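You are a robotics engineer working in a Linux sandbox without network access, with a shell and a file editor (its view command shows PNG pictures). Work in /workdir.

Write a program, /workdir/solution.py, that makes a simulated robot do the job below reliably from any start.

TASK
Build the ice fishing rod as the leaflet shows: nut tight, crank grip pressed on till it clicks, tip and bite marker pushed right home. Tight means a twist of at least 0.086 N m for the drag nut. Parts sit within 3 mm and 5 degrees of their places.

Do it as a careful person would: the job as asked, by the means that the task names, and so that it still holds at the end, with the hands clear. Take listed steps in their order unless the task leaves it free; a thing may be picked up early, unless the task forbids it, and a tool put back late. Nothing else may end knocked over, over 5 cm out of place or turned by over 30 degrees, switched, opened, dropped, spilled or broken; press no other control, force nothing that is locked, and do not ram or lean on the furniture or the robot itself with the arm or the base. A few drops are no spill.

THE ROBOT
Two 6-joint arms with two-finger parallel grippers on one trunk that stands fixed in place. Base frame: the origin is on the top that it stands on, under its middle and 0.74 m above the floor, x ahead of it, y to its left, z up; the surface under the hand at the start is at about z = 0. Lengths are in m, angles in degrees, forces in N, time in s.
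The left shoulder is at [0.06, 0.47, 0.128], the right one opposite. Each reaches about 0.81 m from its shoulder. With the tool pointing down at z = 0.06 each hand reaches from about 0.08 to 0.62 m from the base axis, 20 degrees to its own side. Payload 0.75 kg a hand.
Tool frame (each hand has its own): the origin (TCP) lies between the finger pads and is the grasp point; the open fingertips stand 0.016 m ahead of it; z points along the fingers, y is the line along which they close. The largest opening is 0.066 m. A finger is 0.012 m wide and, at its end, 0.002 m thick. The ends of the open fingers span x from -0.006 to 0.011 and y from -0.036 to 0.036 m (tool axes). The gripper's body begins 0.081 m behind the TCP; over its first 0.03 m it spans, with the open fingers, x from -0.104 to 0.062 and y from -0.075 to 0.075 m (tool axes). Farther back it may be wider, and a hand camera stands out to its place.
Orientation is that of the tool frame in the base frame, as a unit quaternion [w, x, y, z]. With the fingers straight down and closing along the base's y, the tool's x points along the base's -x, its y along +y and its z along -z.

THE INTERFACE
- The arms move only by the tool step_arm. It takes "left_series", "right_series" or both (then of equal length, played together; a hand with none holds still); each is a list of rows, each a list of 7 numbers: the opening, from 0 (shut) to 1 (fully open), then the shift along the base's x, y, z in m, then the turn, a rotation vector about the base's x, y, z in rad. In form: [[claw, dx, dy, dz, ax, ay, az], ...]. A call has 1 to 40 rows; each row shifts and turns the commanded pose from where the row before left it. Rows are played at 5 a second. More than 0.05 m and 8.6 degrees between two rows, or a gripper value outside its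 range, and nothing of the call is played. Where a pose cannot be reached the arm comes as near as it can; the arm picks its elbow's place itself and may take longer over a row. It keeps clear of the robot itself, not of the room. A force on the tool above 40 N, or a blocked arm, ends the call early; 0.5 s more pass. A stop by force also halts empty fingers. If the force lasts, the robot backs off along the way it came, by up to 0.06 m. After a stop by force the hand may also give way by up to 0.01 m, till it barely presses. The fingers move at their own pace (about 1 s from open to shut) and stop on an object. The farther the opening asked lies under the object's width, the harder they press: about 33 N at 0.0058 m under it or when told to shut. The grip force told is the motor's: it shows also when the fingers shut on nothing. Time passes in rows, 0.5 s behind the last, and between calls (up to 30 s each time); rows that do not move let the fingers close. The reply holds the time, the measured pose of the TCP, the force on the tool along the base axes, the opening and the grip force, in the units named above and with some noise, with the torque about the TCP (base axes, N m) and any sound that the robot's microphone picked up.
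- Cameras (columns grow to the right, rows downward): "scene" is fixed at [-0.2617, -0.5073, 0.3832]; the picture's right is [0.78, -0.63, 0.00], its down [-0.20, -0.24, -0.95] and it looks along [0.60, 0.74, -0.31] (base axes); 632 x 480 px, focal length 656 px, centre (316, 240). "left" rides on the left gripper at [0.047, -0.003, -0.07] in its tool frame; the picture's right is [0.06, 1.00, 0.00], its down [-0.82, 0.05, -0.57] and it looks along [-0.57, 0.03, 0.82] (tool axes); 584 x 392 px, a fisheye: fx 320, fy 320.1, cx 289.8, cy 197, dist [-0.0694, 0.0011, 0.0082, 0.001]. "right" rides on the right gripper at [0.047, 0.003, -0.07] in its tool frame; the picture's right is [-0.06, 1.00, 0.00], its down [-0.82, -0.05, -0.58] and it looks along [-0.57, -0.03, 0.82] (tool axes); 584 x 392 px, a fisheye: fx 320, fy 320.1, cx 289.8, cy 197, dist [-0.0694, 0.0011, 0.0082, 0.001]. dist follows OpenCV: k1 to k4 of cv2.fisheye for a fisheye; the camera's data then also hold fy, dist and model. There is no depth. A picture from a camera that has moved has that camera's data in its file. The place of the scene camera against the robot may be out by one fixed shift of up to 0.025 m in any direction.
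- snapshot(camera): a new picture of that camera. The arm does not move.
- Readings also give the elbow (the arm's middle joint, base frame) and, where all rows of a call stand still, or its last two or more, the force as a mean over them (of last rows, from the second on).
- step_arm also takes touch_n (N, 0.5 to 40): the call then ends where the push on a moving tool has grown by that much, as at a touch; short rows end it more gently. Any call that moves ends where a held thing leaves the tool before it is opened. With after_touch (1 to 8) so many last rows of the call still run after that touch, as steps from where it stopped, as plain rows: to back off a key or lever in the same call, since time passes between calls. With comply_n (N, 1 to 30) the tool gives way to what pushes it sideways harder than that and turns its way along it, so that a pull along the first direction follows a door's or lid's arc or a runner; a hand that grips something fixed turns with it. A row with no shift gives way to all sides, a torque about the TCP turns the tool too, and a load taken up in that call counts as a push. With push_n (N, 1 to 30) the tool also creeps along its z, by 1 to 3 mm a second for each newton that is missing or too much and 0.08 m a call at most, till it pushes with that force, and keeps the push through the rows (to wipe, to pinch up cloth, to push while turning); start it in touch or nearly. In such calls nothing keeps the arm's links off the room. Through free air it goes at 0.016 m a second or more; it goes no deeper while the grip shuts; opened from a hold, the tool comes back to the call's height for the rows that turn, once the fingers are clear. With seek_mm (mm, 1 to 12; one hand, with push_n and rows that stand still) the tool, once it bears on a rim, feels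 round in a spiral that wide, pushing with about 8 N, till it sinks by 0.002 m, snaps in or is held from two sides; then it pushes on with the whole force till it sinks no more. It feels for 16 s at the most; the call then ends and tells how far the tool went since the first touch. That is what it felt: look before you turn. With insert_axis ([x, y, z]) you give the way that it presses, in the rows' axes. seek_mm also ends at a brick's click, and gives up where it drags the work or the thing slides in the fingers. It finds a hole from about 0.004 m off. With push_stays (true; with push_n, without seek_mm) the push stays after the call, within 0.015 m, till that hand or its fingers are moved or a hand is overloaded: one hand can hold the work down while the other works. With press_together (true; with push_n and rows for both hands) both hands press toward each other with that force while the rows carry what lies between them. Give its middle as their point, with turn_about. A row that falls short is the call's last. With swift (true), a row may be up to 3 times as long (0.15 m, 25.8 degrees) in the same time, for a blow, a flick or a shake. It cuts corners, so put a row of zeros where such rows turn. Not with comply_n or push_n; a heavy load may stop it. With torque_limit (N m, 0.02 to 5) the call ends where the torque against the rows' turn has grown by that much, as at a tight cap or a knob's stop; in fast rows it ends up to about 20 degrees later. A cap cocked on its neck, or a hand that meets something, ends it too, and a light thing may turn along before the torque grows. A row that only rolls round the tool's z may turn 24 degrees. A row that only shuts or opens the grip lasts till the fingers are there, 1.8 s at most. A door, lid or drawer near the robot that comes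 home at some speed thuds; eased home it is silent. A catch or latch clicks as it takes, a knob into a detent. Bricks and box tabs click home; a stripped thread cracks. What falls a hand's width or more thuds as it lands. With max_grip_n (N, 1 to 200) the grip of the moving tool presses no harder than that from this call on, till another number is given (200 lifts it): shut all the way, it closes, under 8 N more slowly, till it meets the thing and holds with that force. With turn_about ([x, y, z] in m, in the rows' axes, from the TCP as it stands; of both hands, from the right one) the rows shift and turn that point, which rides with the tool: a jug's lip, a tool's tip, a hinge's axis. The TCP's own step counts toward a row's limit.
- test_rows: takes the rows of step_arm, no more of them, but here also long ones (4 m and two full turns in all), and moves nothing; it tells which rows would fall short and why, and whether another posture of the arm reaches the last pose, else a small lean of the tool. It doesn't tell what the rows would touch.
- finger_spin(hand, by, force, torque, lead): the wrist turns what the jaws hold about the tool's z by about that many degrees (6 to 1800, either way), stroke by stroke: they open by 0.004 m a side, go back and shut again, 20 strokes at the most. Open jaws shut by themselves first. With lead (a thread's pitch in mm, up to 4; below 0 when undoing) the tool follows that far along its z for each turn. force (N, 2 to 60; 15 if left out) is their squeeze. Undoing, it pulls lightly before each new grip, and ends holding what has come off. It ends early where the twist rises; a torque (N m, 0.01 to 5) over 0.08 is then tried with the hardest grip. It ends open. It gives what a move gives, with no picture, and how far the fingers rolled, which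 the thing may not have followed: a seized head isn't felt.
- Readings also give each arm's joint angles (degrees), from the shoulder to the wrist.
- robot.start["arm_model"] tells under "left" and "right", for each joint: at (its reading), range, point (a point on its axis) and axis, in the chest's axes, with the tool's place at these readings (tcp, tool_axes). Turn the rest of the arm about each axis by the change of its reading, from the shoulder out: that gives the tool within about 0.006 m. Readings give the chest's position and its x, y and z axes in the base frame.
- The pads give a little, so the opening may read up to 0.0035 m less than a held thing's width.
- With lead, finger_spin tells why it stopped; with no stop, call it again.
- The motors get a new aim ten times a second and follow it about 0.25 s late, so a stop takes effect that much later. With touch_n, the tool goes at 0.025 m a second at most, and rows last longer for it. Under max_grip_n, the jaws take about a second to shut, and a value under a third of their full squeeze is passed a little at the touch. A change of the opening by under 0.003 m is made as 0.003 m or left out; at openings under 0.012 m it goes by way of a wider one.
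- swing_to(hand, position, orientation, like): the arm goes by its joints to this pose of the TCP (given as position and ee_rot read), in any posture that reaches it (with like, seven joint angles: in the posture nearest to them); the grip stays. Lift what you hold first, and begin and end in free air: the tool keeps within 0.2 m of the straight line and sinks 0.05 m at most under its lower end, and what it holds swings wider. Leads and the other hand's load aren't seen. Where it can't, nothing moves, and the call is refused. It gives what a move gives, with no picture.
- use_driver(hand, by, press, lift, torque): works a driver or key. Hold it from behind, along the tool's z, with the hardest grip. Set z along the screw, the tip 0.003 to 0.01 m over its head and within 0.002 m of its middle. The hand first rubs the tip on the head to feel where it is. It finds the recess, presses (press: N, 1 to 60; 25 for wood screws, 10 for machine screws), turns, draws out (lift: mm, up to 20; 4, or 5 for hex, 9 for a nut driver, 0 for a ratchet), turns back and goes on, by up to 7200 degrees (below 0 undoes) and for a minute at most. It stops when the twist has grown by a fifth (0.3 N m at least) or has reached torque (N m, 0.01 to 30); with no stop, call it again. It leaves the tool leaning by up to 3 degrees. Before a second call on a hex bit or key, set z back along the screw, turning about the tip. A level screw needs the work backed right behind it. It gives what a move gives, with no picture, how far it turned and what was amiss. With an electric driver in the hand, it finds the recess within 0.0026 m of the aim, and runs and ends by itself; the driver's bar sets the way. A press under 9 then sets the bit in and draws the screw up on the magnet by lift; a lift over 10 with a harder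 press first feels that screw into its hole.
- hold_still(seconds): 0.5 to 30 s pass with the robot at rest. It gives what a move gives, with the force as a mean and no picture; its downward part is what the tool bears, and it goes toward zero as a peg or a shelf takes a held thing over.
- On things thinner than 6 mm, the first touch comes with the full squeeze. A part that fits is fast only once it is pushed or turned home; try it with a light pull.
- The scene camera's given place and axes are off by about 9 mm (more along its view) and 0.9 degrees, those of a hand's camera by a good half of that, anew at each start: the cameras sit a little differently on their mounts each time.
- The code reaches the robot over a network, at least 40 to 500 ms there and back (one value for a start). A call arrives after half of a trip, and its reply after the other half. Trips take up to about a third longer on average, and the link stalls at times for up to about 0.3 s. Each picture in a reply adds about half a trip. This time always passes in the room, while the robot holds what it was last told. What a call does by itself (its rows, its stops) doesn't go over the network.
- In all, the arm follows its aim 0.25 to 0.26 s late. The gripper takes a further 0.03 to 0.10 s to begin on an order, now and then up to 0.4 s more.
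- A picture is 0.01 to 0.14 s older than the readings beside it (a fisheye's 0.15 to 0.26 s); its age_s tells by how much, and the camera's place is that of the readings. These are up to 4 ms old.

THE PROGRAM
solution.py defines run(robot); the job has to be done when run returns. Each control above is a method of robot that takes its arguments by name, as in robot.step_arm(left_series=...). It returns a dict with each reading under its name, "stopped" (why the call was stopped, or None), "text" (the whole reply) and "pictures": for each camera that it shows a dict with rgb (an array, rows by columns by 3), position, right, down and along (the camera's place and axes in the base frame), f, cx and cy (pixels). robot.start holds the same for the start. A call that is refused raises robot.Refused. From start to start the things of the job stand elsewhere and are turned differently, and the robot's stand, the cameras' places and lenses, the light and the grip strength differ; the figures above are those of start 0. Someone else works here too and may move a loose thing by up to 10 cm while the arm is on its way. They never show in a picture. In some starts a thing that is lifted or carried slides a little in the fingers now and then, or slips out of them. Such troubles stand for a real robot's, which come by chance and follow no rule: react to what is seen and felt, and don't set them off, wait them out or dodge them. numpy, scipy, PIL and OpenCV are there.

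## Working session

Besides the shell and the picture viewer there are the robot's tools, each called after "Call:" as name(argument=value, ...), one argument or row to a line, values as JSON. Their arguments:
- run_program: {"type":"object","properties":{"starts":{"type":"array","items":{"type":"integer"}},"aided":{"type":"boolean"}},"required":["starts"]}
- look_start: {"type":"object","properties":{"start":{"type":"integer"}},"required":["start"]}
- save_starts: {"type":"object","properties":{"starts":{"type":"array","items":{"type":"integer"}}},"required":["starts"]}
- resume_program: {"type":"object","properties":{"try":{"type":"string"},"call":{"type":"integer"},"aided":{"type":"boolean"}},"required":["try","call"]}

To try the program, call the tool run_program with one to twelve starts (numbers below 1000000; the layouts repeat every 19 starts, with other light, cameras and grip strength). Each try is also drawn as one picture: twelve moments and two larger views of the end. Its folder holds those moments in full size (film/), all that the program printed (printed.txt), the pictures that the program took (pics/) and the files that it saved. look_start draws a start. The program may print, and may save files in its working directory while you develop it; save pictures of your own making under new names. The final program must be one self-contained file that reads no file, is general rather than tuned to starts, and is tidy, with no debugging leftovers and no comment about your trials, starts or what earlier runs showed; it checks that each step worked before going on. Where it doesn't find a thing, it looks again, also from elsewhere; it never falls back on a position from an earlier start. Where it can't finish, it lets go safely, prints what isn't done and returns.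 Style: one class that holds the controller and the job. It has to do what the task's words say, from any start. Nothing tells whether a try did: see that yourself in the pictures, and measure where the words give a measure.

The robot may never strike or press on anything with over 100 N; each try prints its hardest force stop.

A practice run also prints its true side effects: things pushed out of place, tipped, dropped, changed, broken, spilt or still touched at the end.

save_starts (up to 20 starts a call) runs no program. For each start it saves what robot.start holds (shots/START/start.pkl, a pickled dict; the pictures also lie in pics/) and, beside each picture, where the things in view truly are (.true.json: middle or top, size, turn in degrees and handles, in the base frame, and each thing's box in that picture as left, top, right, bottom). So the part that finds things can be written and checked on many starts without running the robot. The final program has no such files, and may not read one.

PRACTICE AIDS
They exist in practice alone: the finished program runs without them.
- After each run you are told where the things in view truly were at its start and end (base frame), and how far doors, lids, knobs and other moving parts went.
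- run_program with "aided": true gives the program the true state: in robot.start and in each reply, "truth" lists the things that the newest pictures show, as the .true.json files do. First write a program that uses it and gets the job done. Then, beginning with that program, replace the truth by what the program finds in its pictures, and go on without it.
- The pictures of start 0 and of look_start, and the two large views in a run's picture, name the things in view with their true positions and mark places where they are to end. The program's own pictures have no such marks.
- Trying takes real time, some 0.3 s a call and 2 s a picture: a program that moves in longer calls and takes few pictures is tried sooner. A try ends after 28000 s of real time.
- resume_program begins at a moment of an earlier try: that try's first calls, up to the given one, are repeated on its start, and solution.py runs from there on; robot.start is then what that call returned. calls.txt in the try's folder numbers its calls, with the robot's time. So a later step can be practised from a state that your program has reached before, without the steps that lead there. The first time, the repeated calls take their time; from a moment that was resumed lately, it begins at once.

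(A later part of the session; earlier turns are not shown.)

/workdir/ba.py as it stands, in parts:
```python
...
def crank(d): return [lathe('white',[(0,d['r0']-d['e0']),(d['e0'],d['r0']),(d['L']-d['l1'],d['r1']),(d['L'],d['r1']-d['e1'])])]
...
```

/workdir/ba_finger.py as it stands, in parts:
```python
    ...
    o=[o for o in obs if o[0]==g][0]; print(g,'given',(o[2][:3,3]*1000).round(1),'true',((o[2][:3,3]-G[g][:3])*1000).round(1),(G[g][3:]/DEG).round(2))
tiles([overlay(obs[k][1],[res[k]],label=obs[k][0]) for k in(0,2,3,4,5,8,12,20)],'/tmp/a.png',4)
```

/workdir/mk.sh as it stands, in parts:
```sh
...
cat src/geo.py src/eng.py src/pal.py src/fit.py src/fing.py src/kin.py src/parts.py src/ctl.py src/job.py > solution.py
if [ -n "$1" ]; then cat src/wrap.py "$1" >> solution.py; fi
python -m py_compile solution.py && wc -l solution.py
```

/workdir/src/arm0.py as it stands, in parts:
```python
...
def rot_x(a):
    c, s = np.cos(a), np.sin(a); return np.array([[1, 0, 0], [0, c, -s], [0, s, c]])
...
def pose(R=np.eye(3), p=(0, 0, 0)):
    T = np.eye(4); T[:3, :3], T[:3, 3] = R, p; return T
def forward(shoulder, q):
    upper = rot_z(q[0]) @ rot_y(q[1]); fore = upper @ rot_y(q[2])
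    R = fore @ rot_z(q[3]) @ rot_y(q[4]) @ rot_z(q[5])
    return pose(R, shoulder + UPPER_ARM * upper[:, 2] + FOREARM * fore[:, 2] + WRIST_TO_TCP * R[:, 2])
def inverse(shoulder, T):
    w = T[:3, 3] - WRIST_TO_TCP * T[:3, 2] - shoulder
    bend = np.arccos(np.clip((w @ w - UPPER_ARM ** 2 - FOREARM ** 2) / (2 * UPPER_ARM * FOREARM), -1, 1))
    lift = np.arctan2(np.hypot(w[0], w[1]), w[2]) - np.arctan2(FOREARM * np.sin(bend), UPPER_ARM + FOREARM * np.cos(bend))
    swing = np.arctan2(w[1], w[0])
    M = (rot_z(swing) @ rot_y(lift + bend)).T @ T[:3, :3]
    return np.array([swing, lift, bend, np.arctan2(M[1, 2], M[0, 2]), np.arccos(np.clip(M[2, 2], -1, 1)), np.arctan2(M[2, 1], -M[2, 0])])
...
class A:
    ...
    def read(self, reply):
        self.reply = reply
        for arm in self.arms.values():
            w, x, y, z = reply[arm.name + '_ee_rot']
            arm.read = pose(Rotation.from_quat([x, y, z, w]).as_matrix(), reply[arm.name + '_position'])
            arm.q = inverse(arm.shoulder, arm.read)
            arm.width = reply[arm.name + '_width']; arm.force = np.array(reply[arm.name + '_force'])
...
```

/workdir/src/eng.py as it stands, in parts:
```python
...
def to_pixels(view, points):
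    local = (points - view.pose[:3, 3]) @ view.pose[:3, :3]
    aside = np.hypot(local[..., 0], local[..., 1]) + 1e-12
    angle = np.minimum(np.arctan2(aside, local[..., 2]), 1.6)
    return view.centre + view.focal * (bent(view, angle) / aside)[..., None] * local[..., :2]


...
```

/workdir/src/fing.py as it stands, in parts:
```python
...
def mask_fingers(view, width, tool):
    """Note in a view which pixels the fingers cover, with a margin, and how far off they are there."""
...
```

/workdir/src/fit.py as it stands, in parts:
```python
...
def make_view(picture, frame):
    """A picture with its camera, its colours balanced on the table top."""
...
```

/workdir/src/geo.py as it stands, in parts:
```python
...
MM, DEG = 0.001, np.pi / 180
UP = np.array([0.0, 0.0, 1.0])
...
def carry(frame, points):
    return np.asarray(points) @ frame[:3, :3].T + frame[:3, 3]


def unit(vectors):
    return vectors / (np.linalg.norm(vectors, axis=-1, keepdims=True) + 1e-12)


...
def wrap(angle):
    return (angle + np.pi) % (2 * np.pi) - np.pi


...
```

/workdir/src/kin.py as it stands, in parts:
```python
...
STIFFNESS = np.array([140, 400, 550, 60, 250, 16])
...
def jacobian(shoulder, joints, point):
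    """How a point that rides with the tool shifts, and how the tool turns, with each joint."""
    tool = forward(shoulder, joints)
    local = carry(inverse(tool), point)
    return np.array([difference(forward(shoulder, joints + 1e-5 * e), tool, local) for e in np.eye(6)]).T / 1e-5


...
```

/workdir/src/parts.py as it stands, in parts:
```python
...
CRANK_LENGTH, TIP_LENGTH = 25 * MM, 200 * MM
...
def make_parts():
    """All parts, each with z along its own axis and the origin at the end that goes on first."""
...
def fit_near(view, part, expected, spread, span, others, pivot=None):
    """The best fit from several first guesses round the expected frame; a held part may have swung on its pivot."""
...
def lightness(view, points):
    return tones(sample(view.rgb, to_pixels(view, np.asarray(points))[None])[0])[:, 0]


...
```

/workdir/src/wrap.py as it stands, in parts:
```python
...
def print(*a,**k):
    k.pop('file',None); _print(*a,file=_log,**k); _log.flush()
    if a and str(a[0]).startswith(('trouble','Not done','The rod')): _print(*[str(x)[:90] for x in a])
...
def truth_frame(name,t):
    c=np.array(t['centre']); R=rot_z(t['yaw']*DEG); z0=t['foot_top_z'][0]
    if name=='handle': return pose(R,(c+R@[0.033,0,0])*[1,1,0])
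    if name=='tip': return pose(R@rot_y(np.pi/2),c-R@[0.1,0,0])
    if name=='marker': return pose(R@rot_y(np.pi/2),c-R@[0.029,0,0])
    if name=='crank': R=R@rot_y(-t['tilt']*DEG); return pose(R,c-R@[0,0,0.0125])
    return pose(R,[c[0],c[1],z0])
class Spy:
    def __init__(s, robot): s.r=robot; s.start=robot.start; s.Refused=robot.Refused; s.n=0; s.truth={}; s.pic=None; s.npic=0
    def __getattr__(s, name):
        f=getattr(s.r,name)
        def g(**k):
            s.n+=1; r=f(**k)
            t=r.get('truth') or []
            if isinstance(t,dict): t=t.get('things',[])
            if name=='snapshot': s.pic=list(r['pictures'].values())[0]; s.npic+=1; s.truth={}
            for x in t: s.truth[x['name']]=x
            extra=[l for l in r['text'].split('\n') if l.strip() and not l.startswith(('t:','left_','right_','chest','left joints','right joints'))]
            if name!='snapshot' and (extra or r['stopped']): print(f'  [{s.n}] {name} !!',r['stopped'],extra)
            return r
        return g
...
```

```bash
cd /workdir; cat > fl.py <<'E'
import pickle,sys,glob,numpy as np
for f in ('geo','eng','pal','fit','kin'): exec(open(f'src/{f}.py').read())
np.set_printoptions(suppress=True,precision=2,linewidth=200)
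def load(run):
    f=open(f'runs/{run}/moves.pkl','rb'); M=[]
    try:
        while 1: M.append(pickle.load(f))
    except EOFError: pass
    for m in M:
        sh=np.array([0.06,0.47 if m['arm']=='left' else -0.47,0.128]); T=forward(sh,m['told'])
        m['tau']=m['w']@jacobian(sh,m['told'],T[:3,3]); m['p']=T[:3,3]
    return M
if __name__=='__main__':
  for m in load(sys.argv[1]):
    if int(sys.argv[2])<=m['n']<=int(sys.argv[3]):
        print(m['n'],m['arm'][0],'dq',(m['told']-m['before'])/DEG,'lead-play',(m['lead']-m['play'][:,0])/DEG,'tau/K',m['tau']/STIFFNESS/DEG)
E
python fl.py 029_start3 596 614; python fl.py 029_start2 20 50
```

```text
596 r dq [ 0.03  2.7   0.69  1.19 -1.36 -1.76] lead-play [0.27 1.14 0.18 0.46 0.3  0.21] tau/K [-0.06 -0.24 -0.06  0.12  0.08 -0.16]
597 r dq [ 0.06  0.37 -1.09  0.11  1.45  0.48] lead-play [ 0.21  0.77  0.18  0.36 -0.26  0.17] tau/K [ 0.63  0.1   0.42 -0.93  0.51 -0.17]
598 r dq [-0.09  0.08 -0.08  0.05  0.16  0.1 ] lead-play [-0.2   0.86  0.62  0.25 -0.07  0.09] tau/K [ 0.06 -0.22 -0.09  0.26 -0.   -0.16]
599 r dq [-0.12  0.03  0.02  0.09  0.07 -0.05] lead-play [-0.12  0.83  0.59  0.16 -0.14  0.14] tau/K [-0.11 -0.24 -0.15  0.29 -0.07 -0.31]
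600 r dq [ 0.14 -0.03  0.53  0.21 -0.28  0.01] lead-play [ 0.1   0.87  0.06 -0.05  0.14  0.13] tau/K [-0.41 -0.24 -0.24  0.4  -0.13 -0.33]
601 r dq [ 0.08 -0.33  0.08 -0.55 -0.5   0.21] lead-play [ 0.17 -1.1   0.54  0.06 -0.33 -0.18] tau/K [-0.92  0.09 -0.41  0.6  -0.64  0.06]
604 r dq [-0.04 -0.08  0.09  0.5  -0.12 -0.59] lead-play [-0.17  1.34 -0.54 -0.02  0.44  0.2 ] tau/K [ 0.65 -0.04  0.22 -0.33  0.33 -0.1 ]
605 r dq [-0.09  0.24 -0.07  0.08  0.09 -0.16] lead-play [-0.08  1.07 -0.38 -0.04  0.26  0.15] tau/K [ 0.73  0.04  0.36 -0.75  0.47 -0.22]
606 r dq [-0.06 -0.06  0.53  0.31 -0.03 -0.21] lead-play [ 0.29  1.12 -0.06 -0.35  0.29  0.36] tau/K [-0.05 -0.16 -0.06  0.19  0.03 -0.13]
607 r dq [ 0.12  0.24 -0.64 -0.32  0.14  0.73] lead-play [ 0.1   0.91 -0.08 -0.03  0.15 -0.37] tau/K [ 0.73  0.12  0.42 -0.87  0.5  -0.24]
608 r dq [ 0.06  0.29  0.   -0.08 -0.17 -0.22] lead-play [ 0.15  0.96  0.6   0.11 -0.49 -0.26] tau/K [-0.18 -0.21  0.03  0.01  0.25  0.24]
609 r dq [-0.01  0.18  0.07  0.1  -0.44  0.07] lead-play [-0.19  1.04  0.67  0.32 -0.34 -0.68] tau/K [-0.08 -0.23 -0.06  0.27  0.13  0.08]
610 r dq [-0.    0.31 -0.05  0.28 -0.15 -0.42] lead-play [-0.2   0.93  0.82  0.19 -0.38 -0.53] tau/K [-0.03 -0.35 -0.22  0.61  0.01 -0.16]
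611 r dq [-0.03 -0.02  0.36  0.13 -0.21 -0.31] lead-play [-0.19  1.04  0.56  0.19 -0.35 -0.47] tau/K [-0.18 -0.32 -0.24  0.65 -0.06 -0.04]
612 r dq [ 0.01  0.18  0.23  0.18 -0.28 -0.34] lead-play [-0.18  1.11  0.4   0.12 -0.21 -0.33] tau/K [-0.15 -0.35 -0.24  0.62 -0.04 -0.11]
613 r dq [-0.09  0.01  0.23  0.6  -0.23 -0.84] lead-play [-0.07  1.35  0.26 -0.31 -0.2   0.2 ] tau/K [-0.1  -0.53 -0.29  0.85  0.   -0.05]
614 r dq [-0.    0.03 -0.03 -0.    0.    0.  ] lead-play [ 0.28  1.32 -0.49 -0.55  0.37  0.55] tau/K [-0.36 -0.44 -0.11  0.31  0.2   0.03]
20 l dq [-0.18 -0.11 -0.01  0.1   0.02 -0.35] lead-play [-0.29 -0.86  0.3   0.12 -0.14  0.07] tau/K [ 0.15  0.09 -0.19  0.16 -0.36 -0.  ]
21 l dq [-0.28  0.03 -0.08  0.14  0.12 -0.12] lead-play [-0.09 -0.89  0.35 -0.02 -0.26  0.19] tau/K [ 0.08  0.14 -0.03 -0.04 -0.19 -0.29]
22 l dq [-0.    0.   -0.    0.    0.   -0.16] lead-play [-0.1  -0.87  0.35 -0.02 -0.26  0.35] tau/K [ 0.06 -0.05 -0.11  0.03 -0.14 -0.07]
23 l dq [-0.03 -4.54 -2.68 -0.03  7.06  0.3 ] lead-play [-0.08 -0.81 -0.34  0.    0.41 -0.15] tau/K [ 0.13  0.3   0.21  0.17 -0.09 -0.07]
26 l dq [ -9.11  39.75 -52.89  -0.58  14.17  12.74] lead-play [-0.44  0.1   0.35  0.23 -0.14  0.11] tau/K [ 0.25 -0.32 -0.19  0.23 -0.04 -0.05]
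27 l dq [-0.17  1.17  2.39  0.37 -4.57  0.03] lead-play [-0.29  1.35  0.24  0.08 -0.25  0.1 ] tau/K [ 0.22 -0.99 -0.54  0.23 -0.15 -0.11]
28 l dq [0. 0. 0. 0. 0. 0.] lead-play [-0.29  1.35  0.24  0.08 -0.25  0.1 ] tau/K [ 0.02 -0.06 -0.09  0.11 -0.04  0.04]
29 l dq [-0.3  -3.57 -3.57  0.19  7.1   0.17] lead-play [ 0.02 -1.43 -0.71 -0.1   0.93 -0.08] tau/K [ 0.08  0.47  0.22 -0.02 -0.03 -0.18]
32 l dq [ 50.72 -34.92  41.42   6.82 -11.69 117.07] lead-play [-0.03 -0.25  1.05  0.51 -1.15 -0.39] tau/K [-0.17 -0.07 -0.46 -0.13 -0.51 -0.29]
35 l dq [-0.27  3.98  4.36  0.73 -7.53 -1.14] lead-play [-0.06  1.43  0.08  0.33 -0.54 -0.71] tau/K [ 0.1  -0.27 -0.21  0.2   0.   -0.03]
38 l dq [ 0.28  4.38  1.29  1.11 -5.67 -2.25] lead-play [ 0.45  0.65  0.75 -0.06 -0.79  0.32] tau/K [-0.01 -0.26 -0.2  -0.01 -0.02 -0.23]
39 l dq [ 0.64 -0.3   0.16 -0.34 -0.22  0.54] lead-play [-0.17 -1.    0.46  0.42 -0.41 -0.54] tau/K [ 0.06  0.11 -0.18  0.09 -0.29 -0.09]
40 l dq [-0.31 -0.07 -0.13  0.35  0.13 -0.42] lead-play [-0.1  -1.02  0.7   0.07 -0.55 -0.12] tau/K [ 0.09  0.02 -0.4   0.26 -0.49 -0.13]
41 l dq [-0.22 -0.02  0.09  0.04 -0.06 -0.14] lead-play [-0.03 -0.96  0.55  0.03 -0.49  0.02] tau/K [-0.04  0.01 -0.38  0.12 -0.43 -0.15]
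42 l dq [ 0.01 -0.08  0.25  0.03 -0.17 -0.03] lead-play [ 0.23 -0.85  0.34  0.01 -0.32  0.05] tau/K [-0.33 -0.02 -0.42 -0.16 -0.47 -0.06]
45 l dq [ 0.99  1.3   0.63 -0.4  -2.06  2.14] lead-play [-0.48  0.89  0.27  0.67 -0.28 -1.08] tau/K [-0.1  -0.24 -0.2   0.07 -0.03  0.1 ]
46 l dq [-0.23  0.   -0.04  0.53  0.05 -0.74] lead-play [-0.25 -1.21  0.35 -0.2  -0.5   0.31] tau/K [ 0.11  0.14 -0.2   0.11 -0.31 -0.19]
47 l dq [-0.24 -0.23  0.08  0.06 -0.58  0.02] lead-play [-0.26 -1.    0.29 -0.26  0.08  0.29] tau/K [-0.02  0.03 -0.33  0.19 -0.42  0.08]
48 l dq [-0.17  0.45 -0.31 -0.09  1.04 -0.39] lead-play [-0.11  0.68 -0.29 -0.12  0.27  0.17] tau/K [ 0.18  0.16  0.44 -0.07  0.41  0.05]
49 l dq [-0.01 -0.35 -0.15 -0.1   0.33  0.22] lead-play [-0.1  -0.85 -0.25 -0.04  0.08  0.04] tau/K [-0.12  0.38  0.2  -0.15 -0.07  0.21]
50 l dq [ 0.15 -0.1  -0.16 -0.06  0.24  0.11] lead-play [-0.25 -0.79 -0.13  0.02 -0.16 -0.07] tau/K [ 0.1   0.07  0.03 -0.01 -0.06 -0.17]
```

```bash
cd /workdir; cat > /tmp/fz.py <<'E'
import sys; sys.path.insert(0,'/workdir')
from fl import *
for s in range(6):
    M=load(f'029_start{s}'); fz=np.array([m['w'][2] for m in M])
    print(s,np.percentile(fz,[50,75,90,95,99]),[(m['n'],round(m['w'][2])) for m in M if m['w'][2]>12][:45])
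E
python /tmp/fz.py; grep -n "trouble" runs/029_start*/log.txt | cut -c1-210
```

```text
0 [ 0.3   4.5   5.8   6.74 23.63] [(361, 17), (362, 24), (363, 22), (364, 22), (365, 23), (366, 25), (367, 25), (368, 27), (369, 26), (370, 20), (518, 13)]
1 [ 1.    5.4   8.01 27.42 36.3 ] [(153, 14), (154, 14), (155, 12), (506, 17), (507, 23), (508, 24), (509, 25), (510, 31), (511, 31), (512, 35), (513, 33), (514, 37), (547, 18), (580, 18), (581, 28), (582, 26), (583, 29), (584, 34), (585, 34), (586, 33), (587, 38), (588, 35), (622, 17), (623, 25), (624, 28), (625, 34), (626, 39), (627, 36), (628, 37), (629, 36), (664, 25), (665, 27), (666, 27), (667, 32), (668, 30), (669, 32), (670, 37), (671, 35), (672, 34), (673, 30)]
2 [0.1  3.75 5.6  6.5  8.03] [(27, 14)]
3 [ 0.3   4.62  5.7   7.   12.8 ] [(128, 13), (223, 13), (224, 12), (369, 14), (424, 13), (432, 14), (433, 13), (467, 15)]
4 [-0.3   3.9   5.2   5.98  8.29] [(252, 13)]
5 [ 0.5   4.5   5.74  6.47 11.91] [(66, 13), (68, 15), (121, 14), (122, 12), (125, 13)]
runs/029_start0/log.txt:185:trouble: the right arm was stopped: out of reach
runs/029_start0/log.txt:196:trouble: not found: tip
runs/029_start0/log.txt:220:trouble: not found: tip
runs/029_start0/log.txt:225:trouble: the left arm was stopped: out of reach
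runs/029_start0/log.txt:230:trouble: the left arm was stopped: out of reach
runs/029_start0/log.txt:235:trouble: the left arm was stopped: out of reach
runs/029_start0/log.txt:240:trouble: the left arm was stopped: out of reach
runs/029_start0/log.txt:245:trouble: the left arm was stopped: out of reach
runs/029_start0/log.txt:250:trouble: the left arm was stopped: out of reach
runs/029_start0/log.txt:255:trouble: the left arm was stopped: out of reach
runs/029_start0/log.txt:260:trouble: the left arm was stopped: out of reach
runs/029_start0/log.txt:265:trouble: the left arm was stopped: out of reach
runs/029_start1/log.txt:187:trouble: the fingers did not close on the crank grip
runs/029_start1/log.txt:230:trouble: the fingers did not close on the crank grip
runs/029_start1/log.txt:281:trouble: the fingers did not close on the crank grip
runs/029_start1/log.txt:330:trouble: the left arm was stopped: stopped in row 1 (left hand): the force on the tool passed its limit at 40 N (the readings are from after the stop); the commanded pose is now the 
runs/029_start3/log.txt:182:trouble: the crank grip is not seen on its pin
runs/029_start3/log.txt:196:trouble: the left arm was stopped: out of reach
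runs/029_start3/log.txt:262:trouble: the crank grip has not clicked
runs/029_start3/log.txt:271:trouble: the crank grip has not clicked
runs/029_start3/log.txt:280:trouble: the crank grip has not clicked
runs/029_start3/log.txt:289:trouble: the crank grip has not clicked
runs/029_start4/log.txt:148:trouble: the right arm was stopped: out of reach
runs/029_start4/log.txt:153:trouble: the left arm was stopped: out of reach
runs/029_start4/log.txt:158:trouble: the left arm was stopped: out of reach
runs/029_start4/log.txt:163:trouble: the left arm was stopped: out of reach
runs/029_start4/log.txt:169:trouble: the right arm was stopped: out of reach
runs/029_start4/log.txt:174:trouble: the left arm was stopped: out of reach
runs/029_start4/log.txt:179:trouble: the left arm was stopped: out of reach
runs/029_start4/log.txt:184:trouble: the left arm was stopped: out of reach
runs/029_start4/log.txt:189:trouble: the left arm was stopped: out of reach
runs/029_start4/log.txt:194:trouble: the left arm was stopped: out of reach
runs/029_start4/log.txt:199:trouble: the left arm was stopped: out of reach
runs/029_start4/log.txt:204:trouble: the left arm was stopped: out of reach
```

```bash
cd /workdir; sed -n 174,187p runs/029_start1/log.txt | cut -c1-170; python ld.py 029_start1 502 514 | cut -c1-200; sed -n 174,200p runs/029_start0/log.txt | cut -c1-220
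```

```text
  [492] p61 track handle ok 0.76/0.91 s1 err [-2.1 -0.1  0. ] yaw 0.1
  [492] p61 track spool ok 0.97/1.00 s1 err [-1.5  0.1  0. ] on handle [-0.4  0.1 11. ] axis [ 0.7  0.2 57.3] TRUE z [0.011, 0.035] tilt 0
    seam 13.0 0.06
  [496] p62 track crank ok 0.78/1.00 s0 err [-3.6  3.9  0.1]
    seam 11.75 0.057
  [499] p63 track crank ok 0.82/1.00 s4 err [-3.8  4.  -1.8]
    seam 11.5 0.016
  [502] p64 track crank ok 0.80/1.00 s1 err [-3.9  4.1 -2.2]
    seam 11.75 0.019
  [505] p65 track crank ok 0.65/1.00 s2 err [-4.1  3.8 -1.5]
    before grip crank [ 2.2  0.3 13.4]
  [515] step_arm !! stopped in row 1 (left hand): the force on the tool passed its limit at 44 N (the readings are from after the stop); the commanded pose is now the mea
  [515] jaws left 0 -> 16.3 force 0.1
trouble: the fingers did not close on the crank grip
503 l 2 [162.8 334.8  28.2] J [ -64.7   -0.8  136.1   12.1   57.2 -151. ] lead [-0.2  1.8  0.9  0.4 -2.5 -1.3] play [-0.3  0.5  0.6 -0.3 -1.9 -0.6] F [-0.3 -2.7  7.2] 
506 l 2 [163.7 336.   17.9] J [ -64.5    1.   137.2   12.8   54.2 -151.7] lead [ 0.3  2.   0.9  0.1 -2.5 -0.6] play [-0.3  0.7  0.6 -0.2 -2.  -0.8] F [-2.1 -2.7 17. ] 
507 l 1 [163.8 336.   17.8] J [ -64.4    1.   137.2   12.7   54.1 -151.5] lead [ 0.2  2.4  0.9  0.2 -2.5 -0.7] play [-0.   1.   0.6 -0.4 -2.1 -0.5] F [-7.3 -1.1 22.9] 
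508 l 1 [163.8 336.   17.8] J [ -64.4    1.   137.2   12.7   54.1 -151.5] lead [ 0.3  2.5  0.9  0.2 -2.5 -0.7] play [-0.   1.2  0.6 -0.4 -2.1 -0.5] F [-7.5  6.9 24.5] 
509 l 1 [163.8 336.   17.8] J [ -64.4    1.   137.2   12.7   54.1 -151.5] lead [ 0.4  2.7  0.8  0.2 -2.5 -0.7] play [ 0.1  1.4  0.6 -0.4 -2.1 -0.5] F [-9.3  3.1 24.6] 
510 l 1 [164.  336.   17.7] J [ -64.2    1.   137.2   12.6   54.  -151.3] lead [ 0.3  2.9  0.8  0.3 -2.4 -0.9] play [ 0.1  1.5  0.6 -0.4 -2.1 -0.5] F [-11.4   0.1  30.9] 
511 l 1 [164.  336.   17.7] J [ -64.2    1.   137.2   12.6   54.  -151.3] lead [ 0.5  3.   0.8  0.3 -2.4 -0.9] play [ 0.2  1.7  0.6 -0.4 -2.1 -0.5] F [-9.6 -1.2 31.4] 
512 l 1 [164.  336.   17.7] J [ -64.2    1.   137.2   12.6   54.  -151.3] lead [ 0.5  3.1  0.9  0.3 -2.4 -0.9] play [ 0.2  1.8  0.6 -0.4 -2.1 -0.5] F [-11.9   8.9  34.7] 
513 l 1 [164.  335.9  17.7] J [ -64.1    1.1  137.1   12.4   54.1 -151.2] lead [ 0.4  3.2  1.   0.4 -2.5 -1. ] play [ 0.3  2.   0.6 -0.4 -2.1 -0.5] F [-10.3   5.8  33.2] 
514 l 1 [164.  336.   17.7] J [ -64.     1.1  137.1   12.4   54.1 -151.2] lead [ 0.6  3.3  1.   0.4 -2.5 -1. ] play [ 0.3  2.1  0.6 -0.4 -2.1 -0.5] F [-13.6   2.6  36.8] 
  [430] p61 track handle ok 0.90/0.61 s0 err [-0.7 -3.8  0. ] yaw 0.4
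  [430] p61 track crank ok 0.84/1.00 s0 err [-0.1 -4.1 -0.5] on handle [22.4 -0.4 14. ] axis [-0.3 -0.  57.3]
    TRUE crank ([0.218, -0.016, 0.038], [0.025, 0.05], 'yaw', -174.0, 'tilt', 0)
== checkpoint crank call 430 t 602.5 zero L [ 0.6  0.2 -0.8 -1.8  0.3  0.6] R [ 0.8  0.2  0.4 -3.4 -0.2 -2. ]
  [433] p62 track handle ok 0.75/0.56 s0 err [ 0.1 -4.2 -0. ] yaw -0.0
  [436] p63 track handle ok 0.91/0.65 s0 err [ 0.2 -4.2 -0. ] yaw -0.1
  [441] p64 track handle ok 0.78/0.67 s0 err [ 0.1 -4.1 -0. ] yaw -0.1
    before grip handle [44.1 -0.3 27.1]
  [448] jaws right 0 -> 23.1 force 32.8
  [451] p65 track handle ok 0.90/0.54 s1 err [ 1.2 -4.  29.9] yaw -0.0 in hand [44.2 -0.  26.5] axis [  0.1   0.2 -57.3]
  [452] step_arm !! None ['right hand out of reach, approached as far as the arm can: row 7 (row 7: the arm is stretched; short by 0.009 m and 0.0 degrees)']
trouble: the right arm was stopped: out of reach
== checkpoint r452 call 452 t 627.3 zero L [ 0.6  0.2 -0.8 -1.8  0.3  0.6] R [ 0.8  0.3  0.4 -3.3 -0.1 -2. ]
  [455] jaws left 30 -> 29.7 force 0.2
  [469] p69 track marker ok 0.78/1.00 s0 err [ 3.2 -6.5 -0. ] yaw -0.2
  [472] p70 track tip ok 0.92/0.69 s0 err [ 1.9 -6.9 -0. ] yaw -0.2
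  [472] p70 search tip ok 0.92/0.69 s0 err [ 1.9 -6.9 -0. ] yaw -0.2
  [472] p70 track marker ok 0.80/0.88 s0 err [ 3.2 -6.4 -0. ] yaw -0.5
  [485] p74 track marker ok 0.84/1.00 s0 err [ 3.2 -6.3 -0. ] yaw -0.8
  [488] p75 track marker ok 0.81/0.90 s0 err [ 3.2 -6.2 -0. ] yaw -0.9
  [495] p77 track marker ok 0.92/1.00 s1 err [ 3.  -5.9 -0. ] yaw -0.8
  [511] p82 track marker ok 0.92/1.00 s1 err [ 3.  -5.9 -0. ] yaw -0.7
trouble: not found: tip
== checkpoint r511 call 511 t 703.0 zero L [ 0.6  0.2 -0.7 -1.9  0.3  0.7] R [ 0.7  0.3  0.3 -3.3 -0.1 -1.7]
  [514] jaws left 40 -> 39.6 force 0.1
  [519] jaws right 31 -> 30.9 force 0.0
  [522] p83 track handle ok 0.92/0.64 s0 err [ 1.  -3.3 -0. ] yaw -1.0
```

```bash
cd /workdir; cat > hole.py <<'E'
import pickle,sys,glob,numpy as np
for f in ('geo','eng','pal','fit','fing','kin','parts'): exec(open(f'src/{f}.py').read())
src=open('src/wrap.py').read(); exec(src[src.index('TRUTH='):src.index('class Spy')])
P=make_parts(); crank=P['crank']; out=[]
for f in sorted(glob.glob('runs/029_*/p*.pkl')+glob.glob('runs/02[0-2]_*/p*.pkl')):
    d=pickle.load(open(f,'rb')); t=d['truth'].get('crank grip')
    if 'crank' not in d['frames'] or t is None or t['tilt']<60: continue
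    cam=d['tool']@d['mount']; fr=d['frames']['crank']; T=truth_frame('crank',t)
    if np.linalg.norm(carry(fr,crank.middle)-cam[:3,3])>0.24 or np.linalg.norm(carry(fr,crank.middle)-carry(T,crank.middle))>0.015: continue
    v=make_view(d['pic'],cam); mask_fingers(v,d['width'],d['tool'])
    flip=pose(rot_x(np.pi),(0,0,CRANK_LENGTH))
    if fr[:3,2]@T[:3,2]<0: fr=fr@flip
    for wrong in (0,1):
        g=fr@flip if wrong else fr
        r=fit_near(v,crank,g,np.diag([3*MM]*3+[4*DEG]*3)**2,20,[])
        if r.score>0.5 and r.seen>0.5: out.append(dict(f=f,wrong=wrong,frame=r.frame,rgb=v.rgb.astype(np.float16),view={k:getattr(v,k) for k in('pose','dist','centre','focal')},holds=d['holds']))
pickle.dump(out,open('/tmp/holes.pkl','wb')); print(len(out))
E
time python hole.py
```

```text
181
real	0m24.255s
user	0m33.334s
sys	0m2.118s
```

```bash
cd /workdir; cat > hole2.py <<'E'
import pickle,sys,glob,numpy as np
for f in ('geo','eng','pal','fit','fing','kin','parts'): exec(open(f'src/{f}.py').read())
def hole_depth(view, crank):
    eye = carry(inverse(crank), view.pose[:3, 3])
    end = np.array([0, 0, CRANK_LENGTH * (eye[2] > 0)])
    sight = unit(eye - end)
    across = unit(np.cross(sight, UP))
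    upward = np.cross(across, sight)
    spots = np.array([end + MM * (a * across + b * upward) for a in (-0.6, 0, 0.6) for b in np.arange(-1.5, 1.6, 0.25)])
    def light(shifts):
        return np.mean([lightness(view, carry(crank, spots + k * MM * across)) for k in shifts], 0)
    return (np.minimum(light((-3.8, -3.2)), light((3.2, 3.8))) - light((-0.8, 0, 0.8))).max(), np.degrees(np.arcsin(abs(sight[2]))) * (eye[2] < 0 or eye[2] > CRANK_LENGTH), eye[2] > 0, np.linalg.norm(eye-end), end
R=[];tiles=[]
for d in pickle.load(open('/tmp/holes.pkl','rb')):
    v=Record(rgb=d['rgb'].astype(np.float32),**d['view'])
    h,tilt,closed,dist,end=hole_depth(v,d['frame']); is_open=(closed==bool(d['wrong']))
    if tilt>8:
        R.append((is_open,tilt,dist,h,d['wrong'],d['f'][5:],d['holds']))
        if not d['wrong']:
            c=to_pixels(v,carry(d['frame'],end)); s=int(9*MM/dist*320)
            im=cv2.getRectSubPix(np.clip(v.rgb*150,0,255).astype(np.uint8),(2*s,2*s),tuple(map(float,c))); im=cv2.resize(im,(96,96),interpolation=cv2.INTER_CUBIC)
            cv2.putText(im,f'{"O" if is_open else "c"}{tilt:.0f} {h:.2f}',(1,10),0,0.38,(255,0,0)); tiles.append((is_open,tilt,im))
for o in (True,False):
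    print('open' if o else 'closed',' '.join(f'{t:.0f}/{dd*100:.0f}:{h:.2f}' for i,t,dd,h,w,f,ho in sorted(R,key=lambda r:r[1]) if i==o))
tiles=[t[2] for t in sorted(tiles,key=lambda t:t[:2])]; tiles+= [tiles[0]*0]*(-len(tiles)%12)
cv2.imwrite('/tmp/a.png',np.vstack([np.hstack(tiles[i:i+12]) for i in range(0,len(tiles),12)])[...,::-1])
E
python hole2.py
```

```text
open 10/18:0.36 11/18:0.39 13/17:0.05 14/17:0.06 14/21:-0.01 14/21:-0.01 15/16:0.03 16/14:0.04 16/17:-0.10 16/18:-0.11 17/18:-0.11 17/17:-0.10 17/16:0.05 17/18:-0.11 18/17:0.03 18/12:0.02 18/17:0.28 18/16:-0.01 18/17:0.03 18/18:-0.11 18/18:0.07 19/16:-0.01 19/13:0.10 19/18:0.06 19/14:0.04 19/17:0.29 19/13:0.08 20/13:0.11 20/12:0.02 20/13:0.07 21/11:0.08 21/11:0.05 23/10:0.03 24/10:0.06 25/17:-0.02 26/10:0.04 26/10:0.04 27/9:0.00 28/16:-0.04 30/9:-0.00 31/9:0.03 31/22:-0.01 31/22:-0.04 32/22:-0.04 45/13:1.09 45/13:1.09 63/22:-0.08 65/22:-0.09 67/20:-0.09 67/19:-0.08 67/12:0.02 68/20:-0.08 69/20:-0.07 69/12:0.05 71/12:0.03 72/12:0.04 72/10:-0.01 74/10:0.03 74/9:-0.06 75/9:-0.03 75/9:-0.05 77/8:-0.00 78/9:-0.04 79/8:-0.01
closed 8/17:0.05 10/16:0.08 11/18:0.02 13/16:0.45 13/17:0.04 14/12:1.04 14/19:0.01 14/18:0.02 15/16:0.45 15/10:0.95 16/17:0.51 16/20:-0.07 17/17:0.04 18/17:0.04 18/17:0.11 19/16:0.02 20/16:0.07 22/17:0.05 23/17:0.10 23/17:0.09 23/17:0.13 23/17:0.08 24/13:0.05 24/16:0.06 25/16:0.07 25/17:0.13 25/17:0.08 26/17:0.07 27/12:0.06 28/16:0.09 30/12:0.02 30/13:-0.00 31/14:0.04 31/12:0.01 31/12:-0.00 32/12:0.04 33/12:0.02 33/12:0.08 33/12:0.00 33/12:0.00 33/12:0.05 34/10:0.02 35/23:-0.01 35/10:0.01 35/14:0.06 36/10:0.02 36/10:0.01 36/10:0.03 37/10:0.00 37/10:-0.00 37/10:0.02 37/10:0.03 37/10:0.00 39/9:0.02 41/16:-0.06 41/12:2.03 41/9:0.01 43/19:0.95 45/9:1.26 45/9:1.28 54/18:0.96 55/19:1.77 64/12:0.00 65/12:0.01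 65/13:0.06 66/13:0.01 67/12:0.01 68/8:0.02 68/8:0.00 68/9:-0.01 68/12:0.05 69/12:0.05 70/7:0.00 70/13:0.02 70/9:-0.01 70/8:-0.03 70/10:-0.04 70/13:0.01 71/9:-0.03 71/10:-0.07 72/9:-0.00 72/10:-0.07 73/9:0.02 74/10:0.04 74/10:0.01 74/10:-0.06 74/10:-0.01 75/12:0.08 75/9:0.02 75/7:-0.01 77/9:-0.04 81/9:0.01
```

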